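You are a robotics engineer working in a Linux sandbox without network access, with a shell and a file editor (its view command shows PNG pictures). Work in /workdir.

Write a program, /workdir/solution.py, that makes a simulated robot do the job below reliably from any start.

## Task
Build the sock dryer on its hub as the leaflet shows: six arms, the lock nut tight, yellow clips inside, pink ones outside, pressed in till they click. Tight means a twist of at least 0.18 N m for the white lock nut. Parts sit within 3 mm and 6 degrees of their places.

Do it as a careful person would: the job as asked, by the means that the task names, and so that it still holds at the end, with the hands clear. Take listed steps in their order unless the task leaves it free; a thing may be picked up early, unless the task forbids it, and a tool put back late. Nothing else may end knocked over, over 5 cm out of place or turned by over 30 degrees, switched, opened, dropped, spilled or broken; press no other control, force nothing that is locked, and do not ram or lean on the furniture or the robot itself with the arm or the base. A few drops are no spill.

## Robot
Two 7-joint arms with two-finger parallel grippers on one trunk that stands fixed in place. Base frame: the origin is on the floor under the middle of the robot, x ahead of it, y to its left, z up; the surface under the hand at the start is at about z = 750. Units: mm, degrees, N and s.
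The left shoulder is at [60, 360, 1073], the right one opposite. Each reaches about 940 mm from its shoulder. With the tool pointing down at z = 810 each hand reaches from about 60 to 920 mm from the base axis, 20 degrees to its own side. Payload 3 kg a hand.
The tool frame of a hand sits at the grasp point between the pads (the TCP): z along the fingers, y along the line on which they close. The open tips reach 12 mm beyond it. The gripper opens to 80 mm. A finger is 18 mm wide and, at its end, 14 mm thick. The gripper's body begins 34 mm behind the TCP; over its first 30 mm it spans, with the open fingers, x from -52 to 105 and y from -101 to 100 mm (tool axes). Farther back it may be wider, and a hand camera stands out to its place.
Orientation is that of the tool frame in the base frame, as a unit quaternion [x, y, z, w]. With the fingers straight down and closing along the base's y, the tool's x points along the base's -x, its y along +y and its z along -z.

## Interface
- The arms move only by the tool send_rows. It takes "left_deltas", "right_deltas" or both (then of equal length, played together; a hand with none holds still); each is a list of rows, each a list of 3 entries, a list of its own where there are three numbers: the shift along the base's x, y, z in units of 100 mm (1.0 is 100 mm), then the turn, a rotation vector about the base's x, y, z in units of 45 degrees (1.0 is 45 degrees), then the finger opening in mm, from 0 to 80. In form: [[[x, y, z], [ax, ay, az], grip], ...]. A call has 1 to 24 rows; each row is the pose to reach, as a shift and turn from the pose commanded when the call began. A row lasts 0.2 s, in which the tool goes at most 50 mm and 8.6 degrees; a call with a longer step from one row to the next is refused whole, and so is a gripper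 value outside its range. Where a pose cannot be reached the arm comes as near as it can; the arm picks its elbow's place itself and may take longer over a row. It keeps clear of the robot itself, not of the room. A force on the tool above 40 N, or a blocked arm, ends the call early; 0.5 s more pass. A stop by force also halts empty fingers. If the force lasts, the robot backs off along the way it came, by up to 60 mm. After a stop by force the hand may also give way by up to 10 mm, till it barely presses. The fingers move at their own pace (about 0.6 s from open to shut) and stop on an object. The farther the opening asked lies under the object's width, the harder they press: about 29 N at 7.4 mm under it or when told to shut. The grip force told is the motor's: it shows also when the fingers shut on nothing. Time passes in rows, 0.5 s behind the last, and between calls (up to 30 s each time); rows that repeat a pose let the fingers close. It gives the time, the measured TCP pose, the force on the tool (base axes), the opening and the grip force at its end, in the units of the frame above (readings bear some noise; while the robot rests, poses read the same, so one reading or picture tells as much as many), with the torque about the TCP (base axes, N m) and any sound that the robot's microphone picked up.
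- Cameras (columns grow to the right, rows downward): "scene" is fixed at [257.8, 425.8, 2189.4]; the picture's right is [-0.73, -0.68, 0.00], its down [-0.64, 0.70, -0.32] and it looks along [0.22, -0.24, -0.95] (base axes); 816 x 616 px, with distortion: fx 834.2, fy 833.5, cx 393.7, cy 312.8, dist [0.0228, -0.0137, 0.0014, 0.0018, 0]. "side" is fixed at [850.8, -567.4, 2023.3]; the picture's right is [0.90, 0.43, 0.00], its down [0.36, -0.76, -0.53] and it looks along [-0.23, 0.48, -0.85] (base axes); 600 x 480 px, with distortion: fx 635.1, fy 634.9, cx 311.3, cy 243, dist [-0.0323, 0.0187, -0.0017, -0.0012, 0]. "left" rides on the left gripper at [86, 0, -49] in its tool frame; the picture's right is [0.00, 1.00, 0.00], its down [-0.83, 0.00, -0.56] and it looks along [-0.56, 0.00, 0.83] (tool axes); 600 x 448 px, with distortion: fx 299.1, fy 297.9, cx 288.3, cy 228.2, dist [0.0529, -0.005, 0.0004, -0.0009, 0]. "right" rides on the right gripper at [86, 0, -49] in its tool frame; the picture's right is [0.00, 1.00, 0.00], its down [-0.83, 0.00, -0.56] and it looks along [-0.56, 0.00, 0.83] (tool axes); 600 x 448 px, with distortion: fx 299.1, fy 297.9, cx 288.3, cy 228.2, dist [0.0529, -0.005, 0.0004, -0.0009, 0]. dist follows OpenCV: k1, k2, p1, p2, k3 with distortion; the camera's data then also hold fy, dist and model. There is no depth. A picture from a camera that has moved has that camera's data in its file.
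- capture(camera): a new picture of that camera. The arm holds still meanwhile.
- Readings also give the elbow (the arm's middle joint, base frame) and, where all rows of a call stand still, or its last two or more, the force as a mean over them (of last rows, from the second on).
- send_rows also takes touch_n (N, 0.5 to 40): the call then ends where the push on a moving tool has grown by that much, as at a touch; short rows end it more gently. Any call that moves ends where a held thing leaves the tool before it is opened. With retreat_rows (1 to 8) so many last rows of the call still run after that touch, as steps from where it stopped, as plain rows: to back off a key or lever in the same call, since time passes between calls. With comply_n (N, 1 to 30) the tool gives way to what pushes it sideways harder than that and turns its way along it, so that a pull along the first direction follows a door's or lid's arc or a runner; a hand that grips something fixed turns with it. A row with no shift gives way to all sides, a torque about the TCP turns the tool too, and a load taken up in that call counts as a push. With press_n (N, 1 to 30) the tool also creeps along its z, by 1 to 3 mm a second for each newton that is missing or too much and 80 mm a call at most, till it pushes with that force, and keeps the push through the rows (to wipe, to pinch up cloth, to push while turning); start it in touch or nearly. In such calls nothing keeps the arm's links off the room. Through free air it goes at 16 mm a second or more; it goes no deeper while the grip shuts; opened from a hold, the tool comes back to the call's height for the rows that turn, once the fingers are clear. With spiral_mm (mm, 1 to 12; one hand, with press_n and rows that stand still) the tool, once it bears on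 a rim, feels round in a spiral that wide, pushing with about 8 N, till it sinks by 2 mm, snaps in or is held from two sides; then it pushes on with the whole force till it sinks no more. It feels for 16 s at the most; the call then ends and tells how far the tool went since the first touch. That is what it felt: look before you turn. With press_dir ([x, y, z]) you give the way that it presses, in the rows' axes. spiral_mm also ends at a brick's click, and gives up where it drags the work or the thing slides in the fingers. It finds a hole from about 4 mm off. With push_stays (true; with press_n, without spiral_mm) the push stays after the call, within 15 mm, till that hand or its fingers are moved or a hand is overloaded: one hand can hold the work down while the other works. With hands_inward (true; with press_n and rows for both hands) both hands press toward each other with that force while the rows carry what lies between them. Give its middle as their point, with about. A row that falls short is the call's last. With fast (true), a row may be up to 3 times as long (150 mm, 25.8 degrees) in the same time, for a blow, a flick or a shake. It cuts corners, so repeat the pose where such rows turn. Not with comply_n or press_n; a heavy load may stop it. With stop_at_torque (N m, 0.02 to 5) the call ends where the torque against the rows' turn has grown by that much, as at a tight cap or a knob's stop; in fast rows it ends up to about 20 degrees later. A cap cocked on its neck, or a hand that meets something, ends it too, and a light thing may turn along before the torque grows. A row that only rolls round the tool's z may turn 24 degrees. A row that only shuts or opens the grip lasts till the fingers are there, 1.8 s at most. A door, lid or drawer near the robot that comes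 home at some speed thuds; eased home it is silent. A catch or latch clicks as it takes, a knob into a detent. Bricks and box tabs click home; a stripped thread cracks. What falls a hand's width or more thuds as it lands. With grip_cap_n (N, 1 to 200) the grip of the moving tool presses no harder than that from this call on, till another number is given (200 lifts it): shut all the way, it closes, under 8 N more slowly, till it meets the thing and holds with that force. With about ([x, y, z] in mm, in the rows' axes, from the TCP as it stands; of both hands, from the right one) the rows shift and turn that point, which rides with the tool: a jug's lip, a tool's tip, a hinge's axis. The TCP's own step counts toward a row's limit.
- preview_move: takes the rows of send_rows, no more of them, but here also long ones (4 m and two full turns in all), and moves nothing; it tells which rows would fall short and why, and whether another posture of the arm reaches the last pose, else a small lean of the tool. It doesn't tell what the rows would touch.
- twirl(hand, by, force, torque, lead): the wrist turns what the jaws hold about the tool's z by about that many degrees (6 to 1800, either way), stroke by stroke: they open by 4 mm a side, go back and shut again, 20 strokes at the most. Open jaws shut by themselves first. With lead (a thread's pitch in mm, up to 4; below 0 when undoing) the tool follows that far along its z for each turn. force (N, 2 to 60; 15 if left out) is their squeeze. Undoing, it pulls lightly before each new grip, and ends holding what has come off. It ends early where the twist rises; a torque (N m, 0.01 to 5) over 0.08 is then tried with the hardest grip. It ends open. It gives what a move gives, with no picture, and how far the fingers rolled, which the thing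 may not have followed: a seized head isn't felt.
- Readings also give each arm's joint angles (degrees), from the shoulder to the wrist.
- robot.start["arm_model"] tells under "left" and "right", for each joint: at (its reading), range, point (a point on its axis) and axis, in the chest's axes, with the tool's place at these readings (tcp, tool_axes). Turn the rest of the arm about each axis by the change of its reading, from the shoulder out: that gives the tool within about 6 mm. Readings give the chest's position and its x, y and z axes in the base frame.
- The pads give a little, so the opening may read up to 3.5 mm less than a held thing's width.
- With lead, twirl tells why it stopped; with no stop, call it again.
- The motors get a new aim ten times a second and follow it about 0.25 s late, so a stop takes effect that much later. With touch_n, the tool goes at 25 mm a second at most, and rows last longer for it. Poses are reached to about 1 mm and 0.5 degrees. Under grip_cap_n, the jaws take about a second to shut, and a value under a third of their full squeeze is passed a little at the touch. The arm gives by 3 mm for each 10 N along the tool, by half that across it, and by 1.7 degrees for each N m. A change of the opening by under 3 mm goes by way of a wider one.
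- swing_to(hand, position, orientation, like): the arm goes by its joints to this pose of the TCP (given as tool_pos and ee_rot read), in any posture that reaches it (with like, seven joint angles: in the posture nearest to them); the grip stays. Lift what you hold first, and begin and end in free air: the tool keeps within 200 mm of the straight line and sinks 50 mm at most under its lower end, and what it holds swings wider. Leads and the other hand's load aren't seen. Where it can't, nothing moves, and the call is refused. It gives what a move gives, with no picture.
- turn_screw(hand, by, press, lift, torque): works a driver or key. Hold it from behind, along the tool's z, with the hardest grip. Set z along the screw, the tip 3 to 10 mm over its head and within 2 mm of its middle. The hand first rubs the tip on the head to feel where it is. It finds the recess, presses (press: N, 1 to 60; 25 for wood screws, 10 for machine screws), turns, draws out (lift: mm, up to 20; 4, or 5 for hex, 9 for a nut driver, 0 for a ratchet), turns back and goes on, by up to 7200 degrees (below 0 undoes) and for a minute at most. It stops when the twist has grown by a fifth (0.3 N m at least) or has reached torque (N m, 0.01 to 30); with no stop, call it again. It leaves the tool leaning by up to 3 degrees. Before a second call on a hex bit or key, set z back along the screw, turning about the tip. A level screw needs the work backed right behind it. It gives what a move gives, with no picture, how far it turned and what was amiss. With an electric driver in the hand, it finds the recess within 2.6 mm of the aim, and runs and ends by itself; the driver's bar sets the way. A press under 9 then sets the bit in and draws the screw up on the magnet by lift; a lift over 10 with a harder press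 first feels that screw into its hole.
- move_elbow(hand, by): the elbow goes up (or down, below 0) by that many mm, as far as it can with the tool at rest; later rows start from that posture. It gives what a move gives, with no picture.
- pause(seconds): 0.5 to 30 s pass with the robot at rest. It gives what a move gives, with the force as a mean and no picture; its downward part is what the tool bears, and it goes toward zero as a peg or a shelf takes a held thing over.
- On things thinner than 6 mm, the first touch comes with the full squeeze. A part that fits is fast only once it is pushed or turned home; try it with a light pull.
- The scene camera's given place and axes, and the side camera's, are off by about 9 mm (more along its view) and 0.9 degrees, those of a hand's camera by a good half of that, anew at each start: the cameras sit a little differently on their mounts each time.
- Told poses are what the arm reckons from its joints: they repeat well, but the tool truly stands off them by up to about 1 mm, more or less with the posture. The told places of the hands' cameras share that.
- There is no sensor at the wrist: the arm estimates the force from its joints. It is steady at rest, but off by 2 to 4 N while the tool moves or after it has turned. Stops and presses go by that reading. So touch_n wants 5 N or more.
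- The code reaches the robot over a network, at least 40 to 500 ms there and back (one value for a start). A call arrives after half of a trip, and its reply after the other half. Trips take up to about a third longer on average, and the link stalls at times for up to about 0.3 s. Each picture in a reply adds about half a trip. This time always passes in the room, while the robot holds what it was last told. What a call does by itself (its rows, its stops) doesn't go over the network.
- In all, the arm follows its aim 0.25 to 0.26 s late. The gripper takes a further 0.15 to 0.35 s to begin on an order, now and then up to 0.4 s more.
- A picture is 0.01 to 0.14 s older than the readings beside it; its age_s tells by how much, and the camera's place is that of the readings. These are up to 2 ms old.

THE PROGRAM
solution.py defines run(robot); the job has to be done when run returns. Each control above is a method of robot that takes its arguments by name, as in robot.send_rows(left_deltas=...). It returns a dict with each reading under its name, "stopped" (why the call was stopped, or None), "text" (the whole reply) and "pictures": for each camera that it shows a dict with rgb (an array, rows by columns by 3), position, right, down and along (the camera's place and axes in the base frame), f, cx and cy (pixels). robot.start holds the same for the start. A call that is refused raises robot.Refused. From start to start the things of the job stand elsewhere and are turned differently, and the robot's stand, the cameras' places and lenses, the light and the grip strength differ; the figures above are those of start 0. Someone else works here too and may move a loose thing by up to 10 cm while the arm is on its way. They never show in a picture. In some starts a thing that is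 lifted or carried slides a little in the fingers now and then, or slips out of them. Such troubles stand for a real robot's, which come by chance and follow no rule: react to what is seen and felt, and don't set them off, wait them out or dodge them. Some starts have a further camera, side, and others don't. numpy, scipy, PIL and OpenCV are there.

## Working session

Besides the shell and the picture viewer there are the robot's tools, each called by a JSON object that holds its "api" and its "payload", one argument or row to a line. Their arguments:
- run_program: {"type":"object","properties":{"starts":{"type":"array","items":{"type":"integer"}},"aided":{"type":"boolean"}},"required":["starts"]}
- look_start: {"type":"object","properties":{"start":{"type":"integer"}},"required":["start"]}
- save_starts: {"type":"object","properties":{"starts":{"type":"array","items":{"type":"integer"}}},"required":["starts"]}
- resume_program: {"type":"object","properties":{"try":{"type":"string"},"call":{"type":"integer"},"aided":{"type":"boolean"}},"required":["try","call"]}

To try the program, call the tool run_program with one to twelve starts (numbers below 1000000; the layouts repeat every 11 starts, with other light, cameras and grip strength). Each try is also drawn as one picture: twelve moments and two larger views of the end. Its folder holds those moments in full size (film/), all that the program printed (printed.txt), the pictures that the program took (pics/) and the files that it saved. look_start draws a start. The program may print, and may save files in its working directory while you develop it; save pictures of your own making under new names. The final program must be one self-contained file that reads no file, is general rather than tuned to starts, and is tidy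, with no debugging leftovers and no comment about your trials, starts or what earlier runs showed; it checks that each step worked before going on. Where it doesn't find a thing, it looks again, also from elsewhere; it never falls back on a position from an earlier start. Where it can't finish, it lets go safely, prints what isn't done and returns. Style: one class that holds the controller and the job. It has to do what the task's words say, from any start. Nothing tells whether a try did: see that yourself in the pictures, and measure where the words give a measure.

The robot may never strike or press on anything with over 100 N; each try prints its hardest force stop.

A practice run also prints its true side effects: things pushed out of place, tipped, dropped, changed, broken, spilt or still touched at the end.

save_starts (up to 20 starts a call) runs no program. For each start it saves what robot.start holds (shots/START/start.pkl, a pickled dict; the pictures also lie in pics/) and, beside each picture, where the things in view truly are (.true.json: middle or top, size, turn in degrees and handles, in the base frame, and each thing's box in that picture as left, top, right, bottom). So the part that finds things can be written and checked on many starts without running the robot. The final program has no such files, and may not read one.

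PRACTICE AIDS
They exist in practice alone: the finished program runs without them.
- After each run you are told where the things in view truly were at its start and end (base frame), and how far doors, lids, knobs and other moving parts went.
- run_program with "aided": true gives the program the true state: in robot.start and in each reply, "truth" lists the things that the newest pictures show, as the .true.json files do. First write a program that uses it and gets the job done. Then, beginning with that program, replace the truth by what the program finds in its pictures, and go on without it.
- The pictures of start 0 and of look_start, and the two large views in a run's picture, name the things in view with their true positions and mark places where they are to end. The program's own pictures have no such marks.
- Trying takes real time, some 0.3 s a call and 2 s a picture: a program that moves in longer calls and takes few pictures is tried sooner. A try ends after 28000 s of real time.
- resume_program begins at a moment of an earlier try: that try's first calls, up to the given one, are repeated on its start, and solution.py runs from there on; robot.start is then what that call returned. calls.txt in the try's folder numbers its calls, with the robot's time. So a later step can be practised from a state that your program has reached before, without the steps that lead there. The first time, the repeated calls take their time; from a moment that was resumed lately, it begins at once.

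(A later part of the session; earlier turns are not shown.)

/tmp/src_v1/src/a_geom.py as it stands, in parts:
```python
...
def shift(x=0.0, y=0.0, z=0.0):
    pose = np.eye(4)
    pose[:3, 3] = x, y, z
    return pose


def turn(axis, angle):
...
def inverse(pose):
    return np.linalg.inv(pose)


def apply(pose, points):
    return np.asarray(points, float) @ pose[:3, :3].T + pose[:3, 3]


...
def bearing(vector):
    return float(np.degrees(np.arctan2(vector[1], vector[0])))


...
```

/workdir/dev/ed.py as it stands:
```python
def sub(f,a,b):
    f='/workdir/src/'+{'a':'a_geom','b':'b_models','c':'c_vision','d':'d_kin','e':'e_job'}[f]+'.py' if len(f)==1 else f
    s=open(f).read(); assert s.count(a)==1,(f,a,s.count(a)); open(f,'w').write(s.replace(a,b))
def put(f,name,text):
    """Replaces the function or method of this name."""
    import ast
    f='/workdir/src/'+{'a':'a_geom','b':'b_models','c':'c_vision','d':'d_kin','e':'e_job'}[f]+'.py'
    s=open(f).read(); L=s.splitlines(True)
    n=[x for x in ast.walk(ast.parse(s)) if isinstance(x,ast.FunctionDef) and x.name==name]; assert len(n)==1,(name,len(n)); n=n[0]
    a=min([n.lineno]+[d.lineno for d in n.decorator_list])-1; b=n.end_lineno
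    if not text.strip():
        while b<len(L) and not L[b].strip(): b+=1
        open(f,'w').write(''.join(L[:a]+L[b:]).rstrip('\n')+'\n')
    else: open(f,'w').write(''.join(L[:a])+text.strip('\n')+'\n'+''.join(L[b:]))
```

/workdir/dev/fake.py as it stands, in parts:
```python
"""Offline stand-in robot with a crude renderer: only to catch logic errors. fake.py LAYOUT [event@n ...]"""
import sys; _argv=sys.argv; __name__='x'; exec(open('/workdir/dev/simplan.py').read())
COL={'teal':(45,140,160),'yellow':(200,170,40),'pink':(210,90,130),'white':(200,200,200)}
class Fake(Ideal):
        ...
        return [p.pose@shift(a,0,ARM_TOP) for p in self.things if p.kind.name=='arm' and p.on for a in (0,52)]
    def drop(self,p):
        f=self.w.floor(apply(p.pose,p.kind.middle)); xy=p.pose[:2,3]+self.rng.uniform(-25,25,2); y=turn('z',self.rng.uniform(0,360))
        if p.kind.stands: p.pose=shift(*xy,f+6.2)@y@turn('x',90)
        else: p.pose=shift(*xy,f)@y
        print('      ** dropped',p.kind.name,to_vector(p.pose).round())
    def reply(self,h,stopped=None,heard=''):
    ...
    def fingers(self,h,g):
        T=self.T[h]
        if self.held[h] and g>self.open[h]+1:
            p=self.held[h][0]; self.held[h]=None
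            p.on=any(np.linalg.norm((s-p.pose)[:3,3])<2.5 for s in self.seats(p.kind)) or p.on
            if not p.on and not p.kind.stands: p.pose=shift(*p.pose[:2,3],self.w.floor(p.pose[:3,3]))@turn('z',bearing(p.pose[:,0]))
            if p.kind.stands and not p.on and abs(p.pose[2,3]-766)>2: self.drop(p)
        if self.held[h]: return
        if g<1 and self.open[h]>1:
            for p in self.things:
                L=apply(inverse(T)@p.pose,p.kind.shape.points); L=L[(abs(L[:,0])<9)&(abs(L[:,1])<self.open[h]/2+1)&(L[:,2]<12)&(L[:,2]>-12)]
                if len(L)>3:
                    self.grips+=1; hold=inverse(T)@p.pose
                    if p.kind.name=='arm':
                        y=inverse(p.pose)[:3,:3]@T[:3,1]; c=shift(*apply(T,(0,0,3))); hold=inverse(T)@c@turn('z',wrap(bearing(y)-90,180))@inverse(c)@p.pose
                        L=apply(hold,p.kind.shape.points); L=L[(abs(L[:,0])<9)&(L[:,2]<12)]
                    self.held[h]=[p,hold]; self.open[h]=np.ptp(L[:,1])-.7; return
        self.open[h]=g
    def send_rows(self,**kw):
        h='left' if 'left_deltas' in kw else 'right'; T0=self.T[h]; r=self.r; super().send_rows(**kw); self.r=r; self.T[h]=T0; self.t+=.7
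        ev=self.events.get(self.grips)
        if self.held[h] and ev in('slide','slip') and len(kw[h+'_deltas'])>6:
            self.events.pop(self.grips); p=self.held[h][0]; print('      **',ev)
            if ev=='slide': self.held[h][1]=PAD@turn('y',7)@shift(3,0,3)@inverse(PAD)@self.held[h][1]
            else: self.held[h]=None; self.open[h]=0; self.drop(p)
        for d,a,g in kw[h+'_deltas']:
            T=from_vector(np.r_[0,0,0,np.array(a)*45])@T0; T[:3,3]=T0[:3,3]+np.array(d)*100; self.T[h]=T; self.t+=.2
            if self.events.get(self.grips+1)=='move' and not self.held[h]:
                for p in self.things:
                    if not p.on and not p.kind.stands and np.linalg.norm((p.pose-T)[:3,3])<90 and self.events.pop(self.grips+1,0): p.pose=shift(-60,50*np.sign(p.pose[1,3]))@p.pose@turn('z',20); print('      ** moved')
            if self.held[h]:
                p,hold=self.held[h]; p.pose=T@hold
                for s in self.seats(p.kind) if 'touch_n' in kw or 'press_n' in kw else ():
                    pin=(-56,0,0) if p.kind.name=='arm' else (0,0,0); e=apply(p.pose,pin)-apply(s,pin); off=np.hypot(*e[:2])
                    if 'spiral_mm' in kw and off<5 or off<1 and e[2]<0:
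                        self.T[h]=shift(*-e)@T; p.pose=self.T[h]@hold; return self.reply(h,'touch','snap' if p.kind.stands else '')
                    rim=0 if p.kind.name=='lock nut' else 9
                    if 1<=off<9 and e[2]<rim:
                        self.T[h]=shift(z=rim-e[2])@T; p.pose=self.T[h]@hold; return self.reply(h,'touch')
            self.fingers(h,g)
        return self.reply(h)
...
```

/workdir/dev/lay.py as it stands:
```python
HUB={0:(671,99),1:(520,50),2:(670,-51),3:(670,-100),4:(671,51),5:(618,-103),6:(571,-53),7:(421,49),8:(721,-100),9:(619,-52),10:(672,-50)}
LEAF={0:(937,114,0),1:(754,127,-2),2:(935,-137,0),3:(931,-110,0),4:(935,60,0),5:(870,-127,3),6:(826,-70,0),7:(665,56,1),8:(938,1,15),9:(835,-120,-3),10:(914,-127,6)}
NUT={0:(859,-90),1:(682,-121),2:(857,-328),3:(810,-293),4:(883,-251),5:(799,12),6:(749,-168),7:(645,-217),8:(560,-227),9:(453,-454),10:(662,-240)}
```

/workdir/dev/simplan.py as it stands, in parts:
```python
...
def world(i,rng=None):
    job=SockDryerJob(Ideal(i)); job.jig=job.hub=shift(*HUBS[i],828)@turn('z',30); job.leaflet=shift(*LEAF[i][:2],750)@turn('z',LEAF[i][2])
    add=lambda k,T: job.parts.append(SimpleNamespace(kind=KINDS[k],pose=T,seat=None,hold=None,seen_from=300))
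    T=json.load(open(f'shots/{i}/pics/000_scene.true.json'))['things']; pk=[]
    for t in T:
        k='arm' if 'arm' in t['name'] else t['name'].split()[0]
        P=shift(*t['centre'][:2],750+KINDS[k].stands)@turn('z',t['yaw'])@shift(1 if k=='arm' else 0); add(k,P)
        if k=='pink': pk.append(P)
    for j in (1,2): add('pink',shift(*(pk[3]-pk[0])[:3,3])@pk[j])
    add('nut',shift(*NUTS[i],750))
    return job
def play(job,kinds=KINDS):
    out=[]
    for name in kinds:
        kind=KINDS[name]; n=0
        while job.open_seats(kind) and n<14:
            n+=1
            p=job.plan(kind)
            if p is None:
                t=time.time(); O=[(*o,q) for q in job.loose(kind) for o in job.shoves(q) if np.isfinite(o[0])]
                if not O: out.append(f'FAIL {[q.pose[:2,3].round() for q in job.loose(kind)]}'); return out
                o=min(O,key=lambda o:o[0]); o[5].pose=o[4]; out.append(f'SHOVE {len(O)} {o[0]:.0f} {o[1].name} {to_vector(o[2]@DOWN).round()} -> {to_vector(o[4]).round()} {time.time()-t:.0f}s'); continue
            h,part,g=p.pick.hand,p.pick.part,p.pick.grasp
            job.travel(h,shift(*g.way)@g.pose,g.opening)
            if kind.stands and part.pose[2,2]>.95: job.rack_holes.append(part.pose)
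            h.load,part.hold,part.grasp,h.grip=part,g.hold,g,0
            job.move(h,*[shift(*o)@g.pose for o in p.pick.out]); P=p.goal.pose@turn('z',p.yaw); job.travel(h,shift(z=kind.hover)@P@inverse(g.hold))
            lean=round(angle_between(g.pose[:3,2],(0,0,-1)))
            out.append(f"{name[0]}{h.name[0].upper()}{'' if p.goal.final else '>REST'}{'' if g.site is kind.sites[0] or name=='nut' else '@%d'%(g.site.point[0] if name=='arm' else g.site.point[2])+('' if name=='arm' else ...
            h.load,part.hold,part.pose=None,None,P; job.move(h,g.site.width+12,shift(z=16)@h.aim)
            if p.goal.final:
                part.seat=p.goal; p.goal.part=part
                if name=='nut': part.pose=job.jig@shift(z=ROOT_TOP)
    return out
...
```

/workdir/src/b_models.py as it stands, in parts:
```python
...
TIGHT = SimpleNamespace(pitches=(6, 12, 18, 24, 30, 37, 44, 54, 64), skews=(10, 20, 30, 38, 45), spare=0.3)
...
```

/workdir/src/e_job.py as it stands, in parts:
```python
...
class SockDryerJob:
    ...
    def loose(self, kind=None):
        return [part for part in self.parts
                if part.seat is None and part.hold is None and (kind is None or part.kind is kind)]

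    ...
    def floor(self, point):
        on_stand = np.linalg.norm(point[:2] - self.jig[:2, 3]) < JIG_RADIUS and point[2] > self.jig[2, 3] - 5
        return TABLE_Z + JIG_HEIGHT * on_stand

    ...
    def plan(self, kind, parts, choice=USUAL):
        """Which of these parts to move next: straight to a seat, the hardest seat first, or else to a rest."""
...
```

```bash
cd /workdir; cat > /tmp/e.py <<'E'
exec(open('/workdir/dev/ed.py').read())
f='dev/simplan.py'
sub(f,"seat=None,hold=None,seen_from=300))","seat=None,hold=None,seen_from=300,astray=False,doubted=False))")
sub(f,"p=job.plan(kind)\n","p=job.plan(kind,job.loose(kind)) or job.plan(kind,job.loose(kind),TIGHT)\n")
f='dev/fake.py'
sub(f,"""        if p.kind.stands: p.pose=shift(*xy,f+6.2)@y@turn('x',90)
        else: p.pose=shift(*xy,f)@y
""","""        if lie is None:
            L=[l@turn('z',a) for l in p.kind.lies[bool(p.kind.stands):] for a in p.kind.alike]; l=max(L,key=lambda l:l[2,:3]@p.pose[2,:3]); R=p.pose@inverse(l); R=turn('z',bearing(R[:,0]))@l; xy=apply(p.pose,p.kind.middle)[:2]
        else: R=y@p.kind.lies[lie]
        R=R@shift(*np.negative(p.kind.middle)); p.pose=shift(*xy,f-apply(R,p.kind.shape.points)[:,2].min())@R
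""")
sub(f,"def drop(self,p):","def drop(self,p,lie=None):")
sub(f,"""            p.on=any(""","""            if any(self.held.values()): self.open[h]=g; return
            p.on=any(""")
sub(f,"""p.pose=shift(*p.pose[:2,3],self.w.floor(p.pose[:3,3]))@turn('z',bearing(p.pose[:,0]))""","self.drop(p)")
sub(f,"if p.kind.name=='arm':\n                        y=","if p.kind.name=='arm' and p.pose[2,2]>.9:\n                        y=")
sub(f,"ev in('slide','slip') and","ev and ev[:3]=='sli' and")
sub(f,"self.open[h]=0; self.drop(p)","self.open[h]=0; self.drop(p,int(ev[4:]))")
E
python3 /tmp/e.py; (python3 dev/simplan.py 0 1 2 3 4 5 > /tmp/s1.txt 2>&1; python3 dev/simplan.py 6 7 8 9 10 > /tmp/s2.txt 2>&1) & 
timeout 570 python3 dev/fake.py 1 slip1@2 slip2@6 slip2@11 slip1@15 slip2@19 > /tmp/f.txt 2>&1; grep -v -E "found|seen|hub|insert|hover|  load|grip" /tmp/f.txt | cut -c1-220 | head -90
```

```text
[12] calibrated right 4 [ 84.7    1.1  -48.   -26.81 -26.82  87.09] [-0.  0. -0.] [ 0.03  0.04  0.01  0.   -0.01  0.01] [520.    50.   828.01   0.     0.    29.99] [ 0.    0.   -0.01]
[26] calibrated left 4 [ 86.9    0.   -48.3  -26.8  -26.79  87.05] [ 0. -0.  0.] [-0.02  0.05 -0.    0.01  0.    0.01] [520.01  50.01 828.01   0.     0.    29.98] [-0.01 -0.01 -0.01]
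[30] jig [520.    50.   828.     0.     0.    29.99] leaflet [762.99 131.57 750.     0.     0.    -2.  ]
[30] PICK arm left [ 368.  258.  750.   -0.    0. -160.] site (26, 0, 11.7) [0. 1. 0.] lean 12 twist 15 cost 42
[34]   to seat [446.   9.] cost 44
[40] PICK arm left [515. 321. 750.   0.  -0.  92.] site (-24, 0, 11.7) [0. 1. 0.] lean 12 twist 0 cost 7
[44]   to seat [521. 135.] cost 7
      ** slip1
      ** dropped arm [510. 341. 760.  83.  41.  41.]
Planning anew: the arm slipped out of the left hand.
[47] look [518. 216. 750.] [1, 0, 0, 0]
[54] EXAMINED arm [521. 341. 762.] [510.15 340.92 760.53  83.83  40.79  40.39] score 0.8
[54] PICK arm left [510. 341. 761.  84.  41.  40.] site (52, 0, 7.75) [ 0.  0. -1.] lean 1 twist 0 cost 20
[59] HAND OVER arm to right site (-24, 0, 11.7) [0. 1. 0.] lean 0 cost 18 152 [-0.18 -0.71 -0.68] [-0.18  0.71 -0.68]
[67]   to seat [594.  91.] cost 153
[74] PICK arm left [423. 348. 750.   0.   0.  20.] site (-24, 0, 11.7) [0. 1. 0.] lean 12 twist 0 cost 15
[79]   to seat [593.   7.] cost 15
[85] PICK arm left [410. 449. 750.   0.   0. 150.] site (-24, 0, 11.7) [0. 1. 0.] lean 12 twist 0 cost 7
[89]   to seat [447.  93.] cost 7
      ** slip2
      ** dropped arm [439. 435. 766.  43. 175.   0.]
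Planning anew: the arm slipped out of the left hand.
[92] look [439. 265. 750.] [1, 0, 0, 0]
[98] EXAMINED arm [440. 435. 758.] None score 0.5
[98] PICK arm left [439. 436. 750.   0.  -0. 152.] site (-24, 0, 11.7) [0. 1. 0.] lean 12 twist 0 cost 7
[102]   to seat [447.  93.] cost 7
      ** dropped arm [447.  94. 844.  48. 173.   0.]
[108] PICK arm left [656. 272. 750.   0.  -0.   9.] site (-24, 0, 11.7) [0. 1. 0.] lean 12 twist 0 cost 8
[112]   to seat [519. -35.] cost 10
[118] PICK arm left [644. 394. 750.   0.   0.  43.] site (-24, 0, 11.7) [0. 1. 0.] lean 0 twist 0 cost 1
[122]   to seat [521. 135.] cost 3
[130]   yaw -0.17
[130] PICK lock nut right [ 682. -121.  750.   -0.    0.   -2.] site (0, 0, 15) [0.5 0.9 0. ] lean 0 twist 0 cost 29
[135]   to seat [520.  50.] cost 29
[139]   twirl [519.97  50.02 874.  ] 54 [0. 0. 0.] [  41.72   26.61   -0.    112.7    -0.     40.71 -108.3 ] 
[140]   nut [ 0.02  0.01 25.4   0.   -0.02 -0.  ] score 0.93
[142]   twirl [519.96  49.98 868.  ] 54 [0. 0. 0.] [  41.71   27.24    0.    112.74    0.     40.02 -108.31] 
[143]   nut [ 0.02  0.01 20.41  0.01  0.01  0.  ] score 0.89
[145]   twirl [519.96  49.98 863.01] 54 [0. 0. 0.] [  41.71   27.78   -0.    112.74    0.     39.48 -108.31] 
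[146]   nut [-0.04  0.1  15.36  0.07  0.04 -0.  ] score 0.85
[149]   yaw -0.06
[149] PICK yellow clip right [ 373. -143.  766.    0.   -0.    1.] site (0, 0, 43) [0. 1. 0.] lean 12 twist 0 cost 34
[154]   to seat [447.  94.] cost 35
      ** slip2
      ** dropped yellow clip [ 354. -165.  762.  -41.   92.   35.]
Planning anew: the yellow clip slipped out of the right hand.
[157] look [410. -25. 828.] [0, 0, 1, 0]
[164] EXAMINED yellow clip [ 372. -142.  762.] None score 0.5
[166] look [447.  93. 828.] [0, 0, 1, 0]
[168] look [ 373. -143.  750.] [0, 0, 1, 0]
[170] look [275. -64. 750.] [0, 0, 1, 0]
[172] look [ 428. -204.  750.] [0, 0, 1, 0]
[175] look [ 634. -195.  750.] [0, 0, 1, 0]
[177] look [774. -42. 750.] [0, 0, 1, 0]
[180] look [774. 142. 750.] [0, 0, 1, 0]
[182] look [634. 295. 750.] [0, 0, 1, 0]
[184] look [428. 304. 750.] [0, 0, 1, 0]
[186] look [275. 164. 750.] [0, 0, 1, 0]
[188] look [520.  50. 828.] [0, 0, 1, 0]
[190] look [250. 435. 750.] [0, 0, 1, 0]
[192] look [479. 518. 750.] [0, 0, 1, 0]
[194] look [719. 476. 750.] [0, 0, 1, 0]
[197] look [ 719. -376.  750.] [0, 0, 1, 0]
[199] look [ 479. -418.  750.] [0, 0, 1, 0]
[201] look [ 250. -335.  750.] [0, 0, 1, 0]
[201] PICK yellow clip right [ 417. -129.  766.   -0.    0.    5.] site (0, 0, 43) [0. 1. 0.] lean 12 twist 0 cost 34
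[205]   to seat [594.   8.] cost 35
[211] PICK yellow clip right [ 387. -186.  766.   -0.   -0.   13.] site (0, 0, 38) [0. 1. 0.] lean 12 twist 0 cost 21
[215]   to seat [446.   8.] cost 21
[221] PICK yellow clip right [ 400. -229.  766.   -0.    0.   24.] site (0, 0, 38) [0. 1. 0.] lean 12 twist 0 cost 19
[225]   to seat [520. -35.] cost 20
[231] PICK yellow clip right [ 444. -215.  766.   -0.    0.   26.] site (0, 0, 38) [0. 1. 0.] lean 12 twist 0 cost 26
[235]   to seat [519. 135.] cost 27
      ** slip1
      ** dropped yellow clip [ 420. -228.  756.   67.   73.   73.]
Planning anew: the yellow clip slipped out of the right hand.
[238] look [482. -40. 828.] [0, 0, 2, 0]
[245] EXAMINED yellow clip [ 449. -225.  762.] None score 0.5
[252] EXAMINED yellow clip [ 372. -144.  762.] None score 0.5
[254] look [519. 136. 828.] [0, 0, 2, 0]
[256] look [ 444. -215.  750.] [0, 0, 2, 0]
[258] look [275. -64. 750.] [0, 0, 2, 0]
[260] look [ 634. -195.  750.] [0, 0, 2, 0]
[262] look [774. -42. 750.] [0, 0, 2, 0]
[264] look [774. 142. 750.] [0, 0, 2, 0]
[266] look [634. 295. 750.] [0, 0, 2, 0]
[268] look [428. 304. 750.] [0, 0, 2, 0]
[270] look [275. 164. 750.] [0, 0, 2, 0]
[272] look [520.  50. 828.] [0, 0, 2, 0]
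[274] look [250. 435. 750.] [0, 0, 2, 0]
```

```bash
cd /workdir; ls; ls dev runs; wc -l src/*; tail -30 /tmp/s1.txt; tail -30 /tmp/s2.txt; ps aux | grep python | head
```

```text
dev
pics
runs
shots
solution.py
src
start0
v
dev:
ba0.py
base.py
brief.sh
build.py
calls.py
cam.py
col.py
col2.py
ed.py
fake.py
geo1.py
geo1_cam.pk
geo1_tool.pk
geo2.py
insp.py
lay.py
layouts0.pk
lib.py
m1.py
m2.py
mont.py
old
pics.py
simplan.py
state.py
t1.py
t10.py
t11.py
t2.py
t3.py
t4.py
t5.py
t6.py
t7.py
t8.py
t9.py
trk.py
wrap.py
x_nut.py
x_state.py
x_survey.py

runs:
002_start1
003_start0
004_start3
005_start3
007_start0
007_start7
007_start8
008_start1
008_start6
009_start1
010_start2
010_start4
010_start5
010_start7
011_start11
011_start12
011_start13
011_start14
011_start15
011_start16
011_start17
011_start18
011_start19
011_start20
011_start21
011_start3
   141 src/a_geom.py
   135 src/b_models.py
   347 src/c_vision.py
   194 src/d_kin.py
  1104 src/e_job.py
  1921 total
0 23s rows 891 aL s30 47 | aL p12 7 | aL 0 | aL 2 | aL 4 | aL>REST@-50 p12 s20 177 | aL p12 25 | nR>REST p24 136 | nR 21 | yR p12 27 | yR p12 25 | yL p12 28 | yL p12 28 | yR 20 | yR 14 | pR@38/0 p12 50 | pR@38/43 69 | pR p12 19 | pL p24 46 | pL p12 25 | pR 23
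1 17s rows 747 aL@26 p12 s15 44 | aL p12 7 | aL p12 7 | aL p12 7 | aL p12 9 | aL 0 | nR 29 | yR p12 21 | yR p12 20 | yR p12 20 | yR p12 27 | yR p12 30 | yR 12 | pR p12 30 | pR p12 31 | pR 12 | pR 13 | pR 15 | pL 23
2 33s rows 844 aL p24 s15 43 | aL p12 11 | aL 1 | aL 1 | aL 4 | SHOVE 16 65 left [785.  86. 771. -25.  14.  62.] -> [844. 112. 750.   0.   0. -64.] 9s | aL p24 s15 74 | nR>REST p12 115 | nR 21 | yR p12 19 | yR 13 | yR 13 | yR 19 | yR p12 20 | yR 13 | pR p12 38 | pR p12 27 | pR 14 | pR 12 | pR 20 | pR 16
3 18s rows 710 aL p12 s15 50 | aL 8 | aL 3 | aL 0 | aL 2 | aR 13 | nR 21 | yR@38/0 29 | yR@38/0 32 | yR 19 | yR 14 | yR 19 | yR 14 | pR p12 42 | pR p12 20 | pR p12 20 | pR 12 | pR 14 | pR 15
4 21s rows 843 aL@26 p24 39 | aL p12 12 | aL p12 7 | aL 1 | aL@26 p12 45 | aL 6 | nR>REST p24 125 | nR 21 | yR p12 22 | yR 15 | yR 13 | yL p12 27 | yL p12 23 | yR 21 | pR@38/0 p12 44 | pR p12 19 | pR p12 25 | pR p12 23 | pR 14 | pR@43/90 p34 80
5 29s rows 671 aL s30 42 | aL p12 7 | aL p12 8 | aL 4 | aL 0 | aL 1 | nL>REST p7 s7 145 | nL 21 | yR p12 37 | yR 19 | yR p12 19 | yR 13 | yR 19 | yR 14 | pR@38/0 29 | pR@38/0 30 | pR p12 20 | pR@38/0 32 | pR 15 | pR 22
6 16s rows 717 aL p12 7 | aL p12 7 | aL p12 7 | aL 1 | aL 1 | aL p12 28 | nR 30 | yR p12 19 | yR p12 20 | yR p12 20 | yR p12 21 | yR p12 19 | yR p12 20 | pR p12 23 | pR p12 22 | pR 17 | pR 12 | pR 13 | pR 15
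7 67s rows 822 aL@26 p34 43 | aL p24 22 | aL 0 | aL 1 | aL p12 27 | SHOVE 6 146 left [605. 198. 771. -18.  21.  23.] -> [570. 146. 750.   0.   0. -63.] 34s | aL>REST p34 s45 202 | aL p12 15 | nR 29 | yR@43/90 p24 46 | yR p24 35 | yR p24 29 | yR p12 34 | yR p12 20 | yR p12 19 | pR p12 39 | pR p12 19 | pR 13 | pR 20 | pR 14 | pL 28
8 24s rows 889 aL@26 p12 31 | aL 5 | aL 10 | aR p24 48 | aR 11 | aL>REST@0 p44 s45 262 | aR 17 | nR>REST p24 147 | nR 21 | yR p12 19 | yR p12 20 | yR p12 20 | yR p12 21 | yR 12 | yR 14 | pR p24 55 | pR p12 45 | pR p12 19 | pR p12 23 | pR 14 | pR 14
9 28s rows 760 aL p12 10 | aL 1 | aL 1 | aL 3 | aL 4 | aL@26 p24 s15 94 | nR>REST p12 113 | nR 21 | yR@38/0 29 | yR@38/0 29 | yR 19 | yR 14 | yR 20 | yR 13 | pR p12 19 | pR p12 20 | pR 32 | pR p12 22 | pR p12 20 | pR 16
10 22s rows 844 aR@26 p12 s15 57 | aL s15 28 | aL p24 25 | aL 1 | aL 0 | aL 4 | nR>REST p44 173 | nR 21 | yR@38/0 p12 35 | yR@38/0 28 | yR 20 | yR 13 | yR 20 | yR 14 | pR p12 39 | pR p12 28 | pR p12 19 | pR 14 | pR 14 | pR 17
agent     4383  0.0  0.0   4320  2644 ?        S    06:40   0:00 grep python
```

```bash
cd /workdir; cat src/a_geom.py src/b_models.py
```

```text
"""Builds the sock dryer on its hub: six arms, the lock nut, six yellow clips, six pink clips.

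Lengths are in mm and angles in degrees. A pose is a 4 x 4 matrix in the base frame. Every part is a
union of convex solids, which serves both to fit it to pictures and to keep the hands clear of it.
"""
from contextlib import suppress
from itertools import product
from types import SimpleNamespace

import cv2
import numpy as np
from scipy.optimize import linear_sum_assignment
from scipy.spatial import ConvexHull, cKDTree
from scipy.spatial.transform import Rotation


# ---------------------------------------------------------------- poses

def shift(x=0.0, y=0.0, z=0.0):
    pose = np.eye(4)
    pose[:3, 3] = x, y, z
    return pose


def turn(axis, angle):
    i, j = {"x": (1, 2), "y": (2, 0), "z": (0, 1)}[axis]
    pose = np.eye(4)
    pose[i, i] = pose[j, j] = np.cos(np.radians(angle))
    pose[j, i] = np.sin(np.radians(angle))
    pose[i, j] = -pose[j, i]
    return pose


def from_vector(vector):
    """The pose of a shift and a rotation vector."""
    pose = shift(*vector[:3])
    pose[:3, :3] = cv2.Rodrigues(np.radians(np.asarray(vector[3:], float)))[0]
    return pose


def to_vector(pose):
    return np.r_[pose[:3, 3], Rotation.from_matrix(pose[:3, :3]).as_rotvec(degrees=True)]


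def inverse(pose):
    return np.linalg.inv(pose)


def apply(pose, points):
    return np.asarray(points, float) @ pose[:3, :3].T + pose[:3, 3]


def unit(vectors):
    return vectors / np.maximum(np.linalg.norm(vectors, axis=-1, keepdims=True), 1e-9)


def wrap(angle, period=360.0):
    return (angle + period / 2) % period - period / 2


def bearing(vector):
    return float(np.degrees(np.arctan2(vector[1], vector[0])))


def angle_between(a, b):
    return float(np.degrees(np.arccos(np.clip(unit(np.asarray(a, float)) @ unit(np.asarray(b, float)), -1, 1))))


def gap(a, b):
    """Distance and angle between two poses."""
    vector = to_vector(inverse(a) @ b)
    return np.linalg.norm(vector[:3]), np.linalg.norm(vector[3:])


# ---------------------------------------------------------------- shapes

def ring(radius, z, x=0.0, sides=24):
    angles = 2 * np.pi * (np.arange(sides) + 0.5) / sides
    radius *= 3 / (1 + 2 * np.cos(np.pi / sides))
    return np.c_[x + radius * np.cos(angles), radius * np.sin(angles), np.full(sides, z)]


def drum(radius, low, high, x=0.0, sides=24):
    return np.vstack([ring(radius, low, x, sides), ring(radius, high, x, sides)])


def box(xs, ys, zs):
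    return np.array(list(product(xs, ys, zs)), float)


def make_shape(solids, rims=(), spacing=2.0):
    """Face planes and edge samples of convex solids. rims: (ring, side it is seen from) of holes."""
    planes, edges = [], []
    for number, corners in enumerate(solids):
        hull = ConvexHull(corners)
        planes.append(np.unique(hull.equations.round(6), axis=0))
        for face, (triangle, others) in enumerate(zip(hull.simplices, hull.neighbors)):
            for k, other in enumerate(others):
                normals = hull.equations[[face, other], :3]
                if other > face and normals[0] @ normals[1] < 0.9999:
                    edges.append((*corners[np.delete(triangle, k)], *normals, number))
    for points, side in rims:
        edges += [(a, b, [0, 0, side], [0, 0, side], -1) for a, b in zip(points, np.roll(points, 1, 0))]
    rows = []
    for a, b, first, second, number in edges:
        count = max(1, round(np.linalg.norm(b - a) / spacing))
        rows += [np.r_[a + (b - a) * (k + 0.5) / count, unit(b - a), first, second, number] for k in range(count)]
    rows = np.array(rows)
    for number, faces in enumerate(planes):
        buried = (rows[:, :3] @ faces[:, :3].T + faces[:, 3]).max(1) < 0.45
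        rows = rows[~buried | (rows[:, 12] == number) | (rows[:, 12] < 0)]
    cloud = rows[np.unique((rows[:, :3] / 4).round(), axis=0, return_index=True)[1], :3]
    return SimpleNamespace(solids=solids, planes=planes, cloud=cloud, points=rows[:, :3],
                           boxes=np.array([(corners.min(0), corners.max(0)) for corners in solids]),
                           along=rows[:, 3:6], first=rows[:, 6:9], second=rows[:, 9:12],
                           sharp=(rows[:, 12] < 0) | ((rows[:, 6:9] * rows[:, 9:12]).sum(1) < 0.8))


def entry(faces, eye, points):
    """Where the sight lines to the points enter a solid, as a share of their length; infinite if they miss it."""
    slope = (points - eye) @ faces[:, :3].T
    slope[np.abs(slope) < 1e-9] = 1e-9
    cut = -(faces[:, :3] @ eye + faces[:, 3]) / slope
    enter, leave = np.where(slope < 0, cut, 0).max(1), np.where(slope > 0, cut, np.inf).min(1)
    return np.where(enter < leave, enter, np.inf)


def blocked(shape, eye, points, reach):
    """Whether the shape lies on the sight lines to the points, within reach times their length."""
    return np.min([entry(faces, eye, points) for faces in shape.planes], 0) < reach


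def visible_edges(shape, eye):
    """The edge samples seen from eye (shape frame), and which of them lie on the outline."""
    sight = unit(eye - shape.points)
    first, second = (shape.first * sight).sum(1) > 0, (shape.second * sight).sum(1) > 0
    index = np.flatnonzero((first != second) | (first & second & shape.sharp))
    lifted = shape.points[index] + 0.3 * unit(shape.first[index] + shape.second[index])
    seen = ~blocked(shape, eye, lifted, 1.0)
    return index[seen], ~blocked(shape, eye, lifted[seen], np.inf)


# ---------------------------------------------------------------- the kit and the hand

TABLE_Z = 750.0
FREE_Z = TABLE_Z + 320
JIG_HEIGHT, JIG_RADIUS, JIG_THICKNESS = 78.0, 157.0, 12.0
STUD_TOP, THREAD_LEAD, NUT_TORQUE = 31.7, 2.5, 0.34
ARM_RADIUS, PIN_RADIUS, ARM_TOP, ROOT_TOP = 85.0, 29.0, 15.5, 15.9
NUT_DRAG = 1.2  # how far the nut swings the arms about their pins as it is screwed down
HOLE_AT = {"yellow": 0.0, "pink": 52.0}
PEG_LENGTH, RACK_TOP = 9.0, 16.0
DOWN = turn("y", 180)
PAD, APPROACH = shift(z=3), shift(z=-40)
MEETING = shift(470, 0, TABLE_Z + JIG_HEIGHT + 210)
LIMB_RADIUS = 62.0
SIGHT = 520.0
DETOUR = 60.0
PLAIN = SimpleNamespace(pitches=(12, 24), skews=(), spare=1.0)
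USUAL = SimpleNamespace(pitches=(12, 24, 34, 44), skews=(15, 30, 45), spare=1.0)
TIGHT = SimpleNamespace(pitches=(6, 12, 18, 24, 30, 37, 44, 54, 64), skews=(10, 20, 30, 38, 45), spare=0.3)
PATIENCE, STRAY = 14, 2.3
LOOSE, FLAT, SNUG = (12, 12, 12, 25, 25, 25), (8, 8, 0.01, 0.01, 0.01, 25), (0.8, 0.8, 0.01, 0.01, 0.01, 3)
HANDS = {"left": 1, "right": -1}


def hub_shape(*stand):
    """The origin is on the top of the round stand; x runs along a slot."""
    outline = [(21.1, 2.0, 14.9), (41.5, 13.8, 14.9), (43.0, 8.0, 14.9)]
    outline += [(x, y, z) for x, y in ((19.4, 2.8), (40.7, 15.1), (43.0, 8.0)) for z in (3.9, 11.2)]
    wedge = [(x, side * y, z) for x, y, z in outline for side in (1, -1)]
    stud = np.vstack([drum(6.75, 3.9, STUD_TOP - 1.5), ring(5.45, STUD_TOP)])
    solids = [*stand, drum(44, 0, 3.9, sides=48), stud]
    solids += [apply(turn("z", 30 + 60 * k), wedge) for k in range(6)]
    return make_shape(solids, [(apply(turn("z", 60 * k), ring(1.45, 13, 29, 8)), 1) for k in range(6)], 3.0)


def arm_shape():
    """The origin is under the inner hole; x points to the outer end."""
    solids = [box((-64, -39), (-7, 7), (3.9, ROOT_TOP)), box((-39, 52), (-7, 7), (0, ARM_TOP)),
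              drum(10.45, 0, ARM_TOP), drum(10.45, 0, ARM_TOP, 52)]
    holes = [(2.8, 3.9, ROOT_TOP, -56), (3.2, 0, ARM_TOP, 0), (3.2, 0, ARM_TOP, 52)]
    return make_shape(solids, [(ring(radius, z, x, 16), side) for radius, low, high, x in holes
                               for z, side in ((low, -1), (high, 1))])


def clip_shape():
    """The origin is under the collar, the peg points down and the tails spread along x."""
    def slab(outline):
        return np.array([(x, y, z) for x, z in outline for y in (-6, 6)], float)

    tail = ((11.4, 7.5), (8.4, 7.5), (1, 28), (1, 29.5), (6.6, 29.5))
    solids = [slab([(side * x, z) for x, z in tail]) for side in (1, -1)]
    solids += [slab([(side * x, z) for x, z in ((6.6, 29.5), (6, 41.5), (3.4, 54)) for side in (1, -1)]),
               drum(6.5, 0, 2, sides=20), drum(1.8, 2, 29.5, sides=12),
               np.vstack([drum(2.9, 3 - PEG_LENGTH, 0, sides=12), ring(1.8, -PEG_LENGTH, sides=12)])]
    return make_shape(solids, spacing=1.5)


def leaflet_face(across, up):
    """Points on the leaflet's sloping face. The origin is the middle of its foot."""
    return np.array([(0.49 * b, a, 0.87 * b) for a in across for b in up])


def patch(half, z, spacing):
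    steps = np.arange(-half, half + 0.1, spacing)
    return box(steps, steps, [z])


def hand_boxes(opening):
    """Lower and upper corners, in the tool frame, of boxes round the fingers (six) and the hand."""
    finger = np.array([[(-9, 0, -6), (9, 14, 12)], [(-10, 8, -16), (10, 21, -6)], [(-11, 12, -34), (11, 26, -16)]])
    finger = finger + [0, opening / 2, 0]
    body = [[(-22, -102, -112), (22, 101, -34)], [(-52, -16, -82), (-22, 16, -49)],
            [(68, -16, -84), (106, 16, -49)], [(22, -6, -98), (75, 6, -68)], [(-46, -46, -260), (46, 46, -108)]]
    return np.concatenate([finger, np.sort(finger * [1, -1, 1], axis=1), body])


def site(point, yaw, width, cost=0, tilt=0, slack=16, skew=0, play=0, rolls=(), over=2.5, seats=True):
    """A place to grip a part, the fingers closing along yaw and tilt from slack more than its width.

    The hand may come in askew by up to skew, or rolled; shutting it then turns the part, all but the play.
    The fingertips stay over what the part lies on. seats tells whether it can be mounted from this grip."""
    return SimpleNamespace(point=point, axis=(turn("z", yaw) @ turn("y", tilt))[:3, 0], width=width, cost=cost,
                           slack=slack, skew=skew, play=play, rolls=rolls, over=over, seats=seats)


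HUB = hub_shape()
JIG = hub_shape(drum(JIG_RADIUS, -JIG_THICKNESS, 0, sides=96))
STAND = make_shape([drum(JIG_RADIUS, -JIG_THICKNESS, 0)], spacing=20.0)
CLIP = clip_shape()
LEAFLET = make_shape([np.vstack([box((0, 294), (-214, 214), [0]), leaflet_face((-214, 214), [304])])], spacing=8.0)
NUT = make_shape([drum(29, 0, 3.2, sides=48), drum(17.9, 3.2, 20.2, sides=36)])
ARM_SITES = [site((-24, 0, 11.7), 90, 14, skew=45), site((26, 0, 11.7), 90, 14, cost=15, skew=30),
             site((-50, 0, 11.7), 90, 14, cost=25, skew=20, seats=False),
             site((0, 0, 11.7), 90, 21, cost=30, skew=45, play=15, seats=False),
             site((52, 0, 11.7), 90, 21, cost=35, skew=20, play=15, seats=False),
             site((-0.8, 0, 8), 0, 126.5, seats=False)]
ARM_SITES += [site((along, 0, ARM_TOP / 2), 0, ARM_TOP, cost=20, tilt=90, skew=skew, seats=False)
              for along, skew in ((-24, 45), (0, 45), (26, 30), (52, 0))]
CLIP_SITES = [site((0, 0, 38 + higher), yaw, width, cost + 3 * higher, slack=10, play=play) for higher in (0, 5)
              for yaw, width, cost, play in ((90, 12, 0, 0), (0, 13, 15, 0), (43, 17.5, 35, 5), (137, 17.5, 35, 5))]
CLIP_SITES += [site((0, 0, 14), 90, 12, cost=20, skew=20, seats=False), site((0, 0, 8), 0, 22.8, cost=20, seats=False),
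               site((0, 0, 30), 90, 12, cost=30, skew=45, seats=False),
               site((0, 0, 35), 0, 13.5, cost=30, skew=38, seats=False),
               site((0, 0, 22.5), 0, 63, cost=50, tilt=90, skew=10, play=10, slack=12, seats=False)]
NUT_SITES = [site((0, 0, 15), yaw, 36, rolls=(-12, -7, 7, 12), over=3.5) for yaw in range(0, 180, 15)]
NUT_SITES += [site((0, 0, 1.6), yaw, 58, cost=40, seats=False) for yaw in range(0, 180, 15)]
CLIP_TRAITS = dict(shape=CLIP, count=6, stands=RACK_TOP, middle=(0, 0, 27), size=(12, 12), yaws=(0, 60, 120),
                   sites=CLIP_SITES, alike=(0, 180), hover=17.0,
                   lies=[np.eye(4), turn("x", 90), turn("y", 99), turn("x", 180)])
KINDS = {
    "arm": SimpleNamespace(name="arm", shape=arm_shape(), colour="teal", count=6, stands=0.0, middle=(-1, 0, 8),
                           size=(126, 15), yaws=(0, 180), sites=ARM_SITES, alike=(0,), hover=20.0,
                           lies=[turn("x", roll) for roll in (0, 90, 180, 270)]),
    "nut": SimpleNamespace(name="lock nut", shape=NUT, colour="white", count=1, stands=0.0, middle=(0, 0, 8),
                           size=(50, 50), yaws=(0,), alike=range(0, 360, 30), hover=14.0,
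                           sites=NUT_SITES, lies=[turn("x", roll) for roll in (0, 123, 180)]),
    "yellow": SimpleNamespace(name="yellow clip", colour="yellow", **CLIP_TRAITS),
    "pink": SimpleNamespace(name="pink clip", colour="pink", **CLIP_TRAITS),
}


def make_seats():
    """The places of the parts in the leaflet's order, each relative to the hub or to the arm on another seat."""
    def seat(name, local, base=None):
        return SimpleNamespace(kind=KINDS[name], local=local, base=base, part=None, final=True, cost=0.0)

    arms = [seat("arm", turn("z", angle) @ shift(ARM_RADIUS)) for angle in range(0, 360, 60)]
    clips = [seat(name, shift(along, 0, ARM_TOP), arm) for name, along in HOLE_AT.items() for arm in arms]
    return arms + [seat("nut", shift(z=STUD_TOP))] + clips


def swung(pose, angle):
    """An arm's pose, turned about its pin."""
    return pose @ shift(PIN_RADIUS - ARM_RADIUS) @ turn("z", angle) @ shift(ARM_RADIUS - PIN_RADIUS)
```

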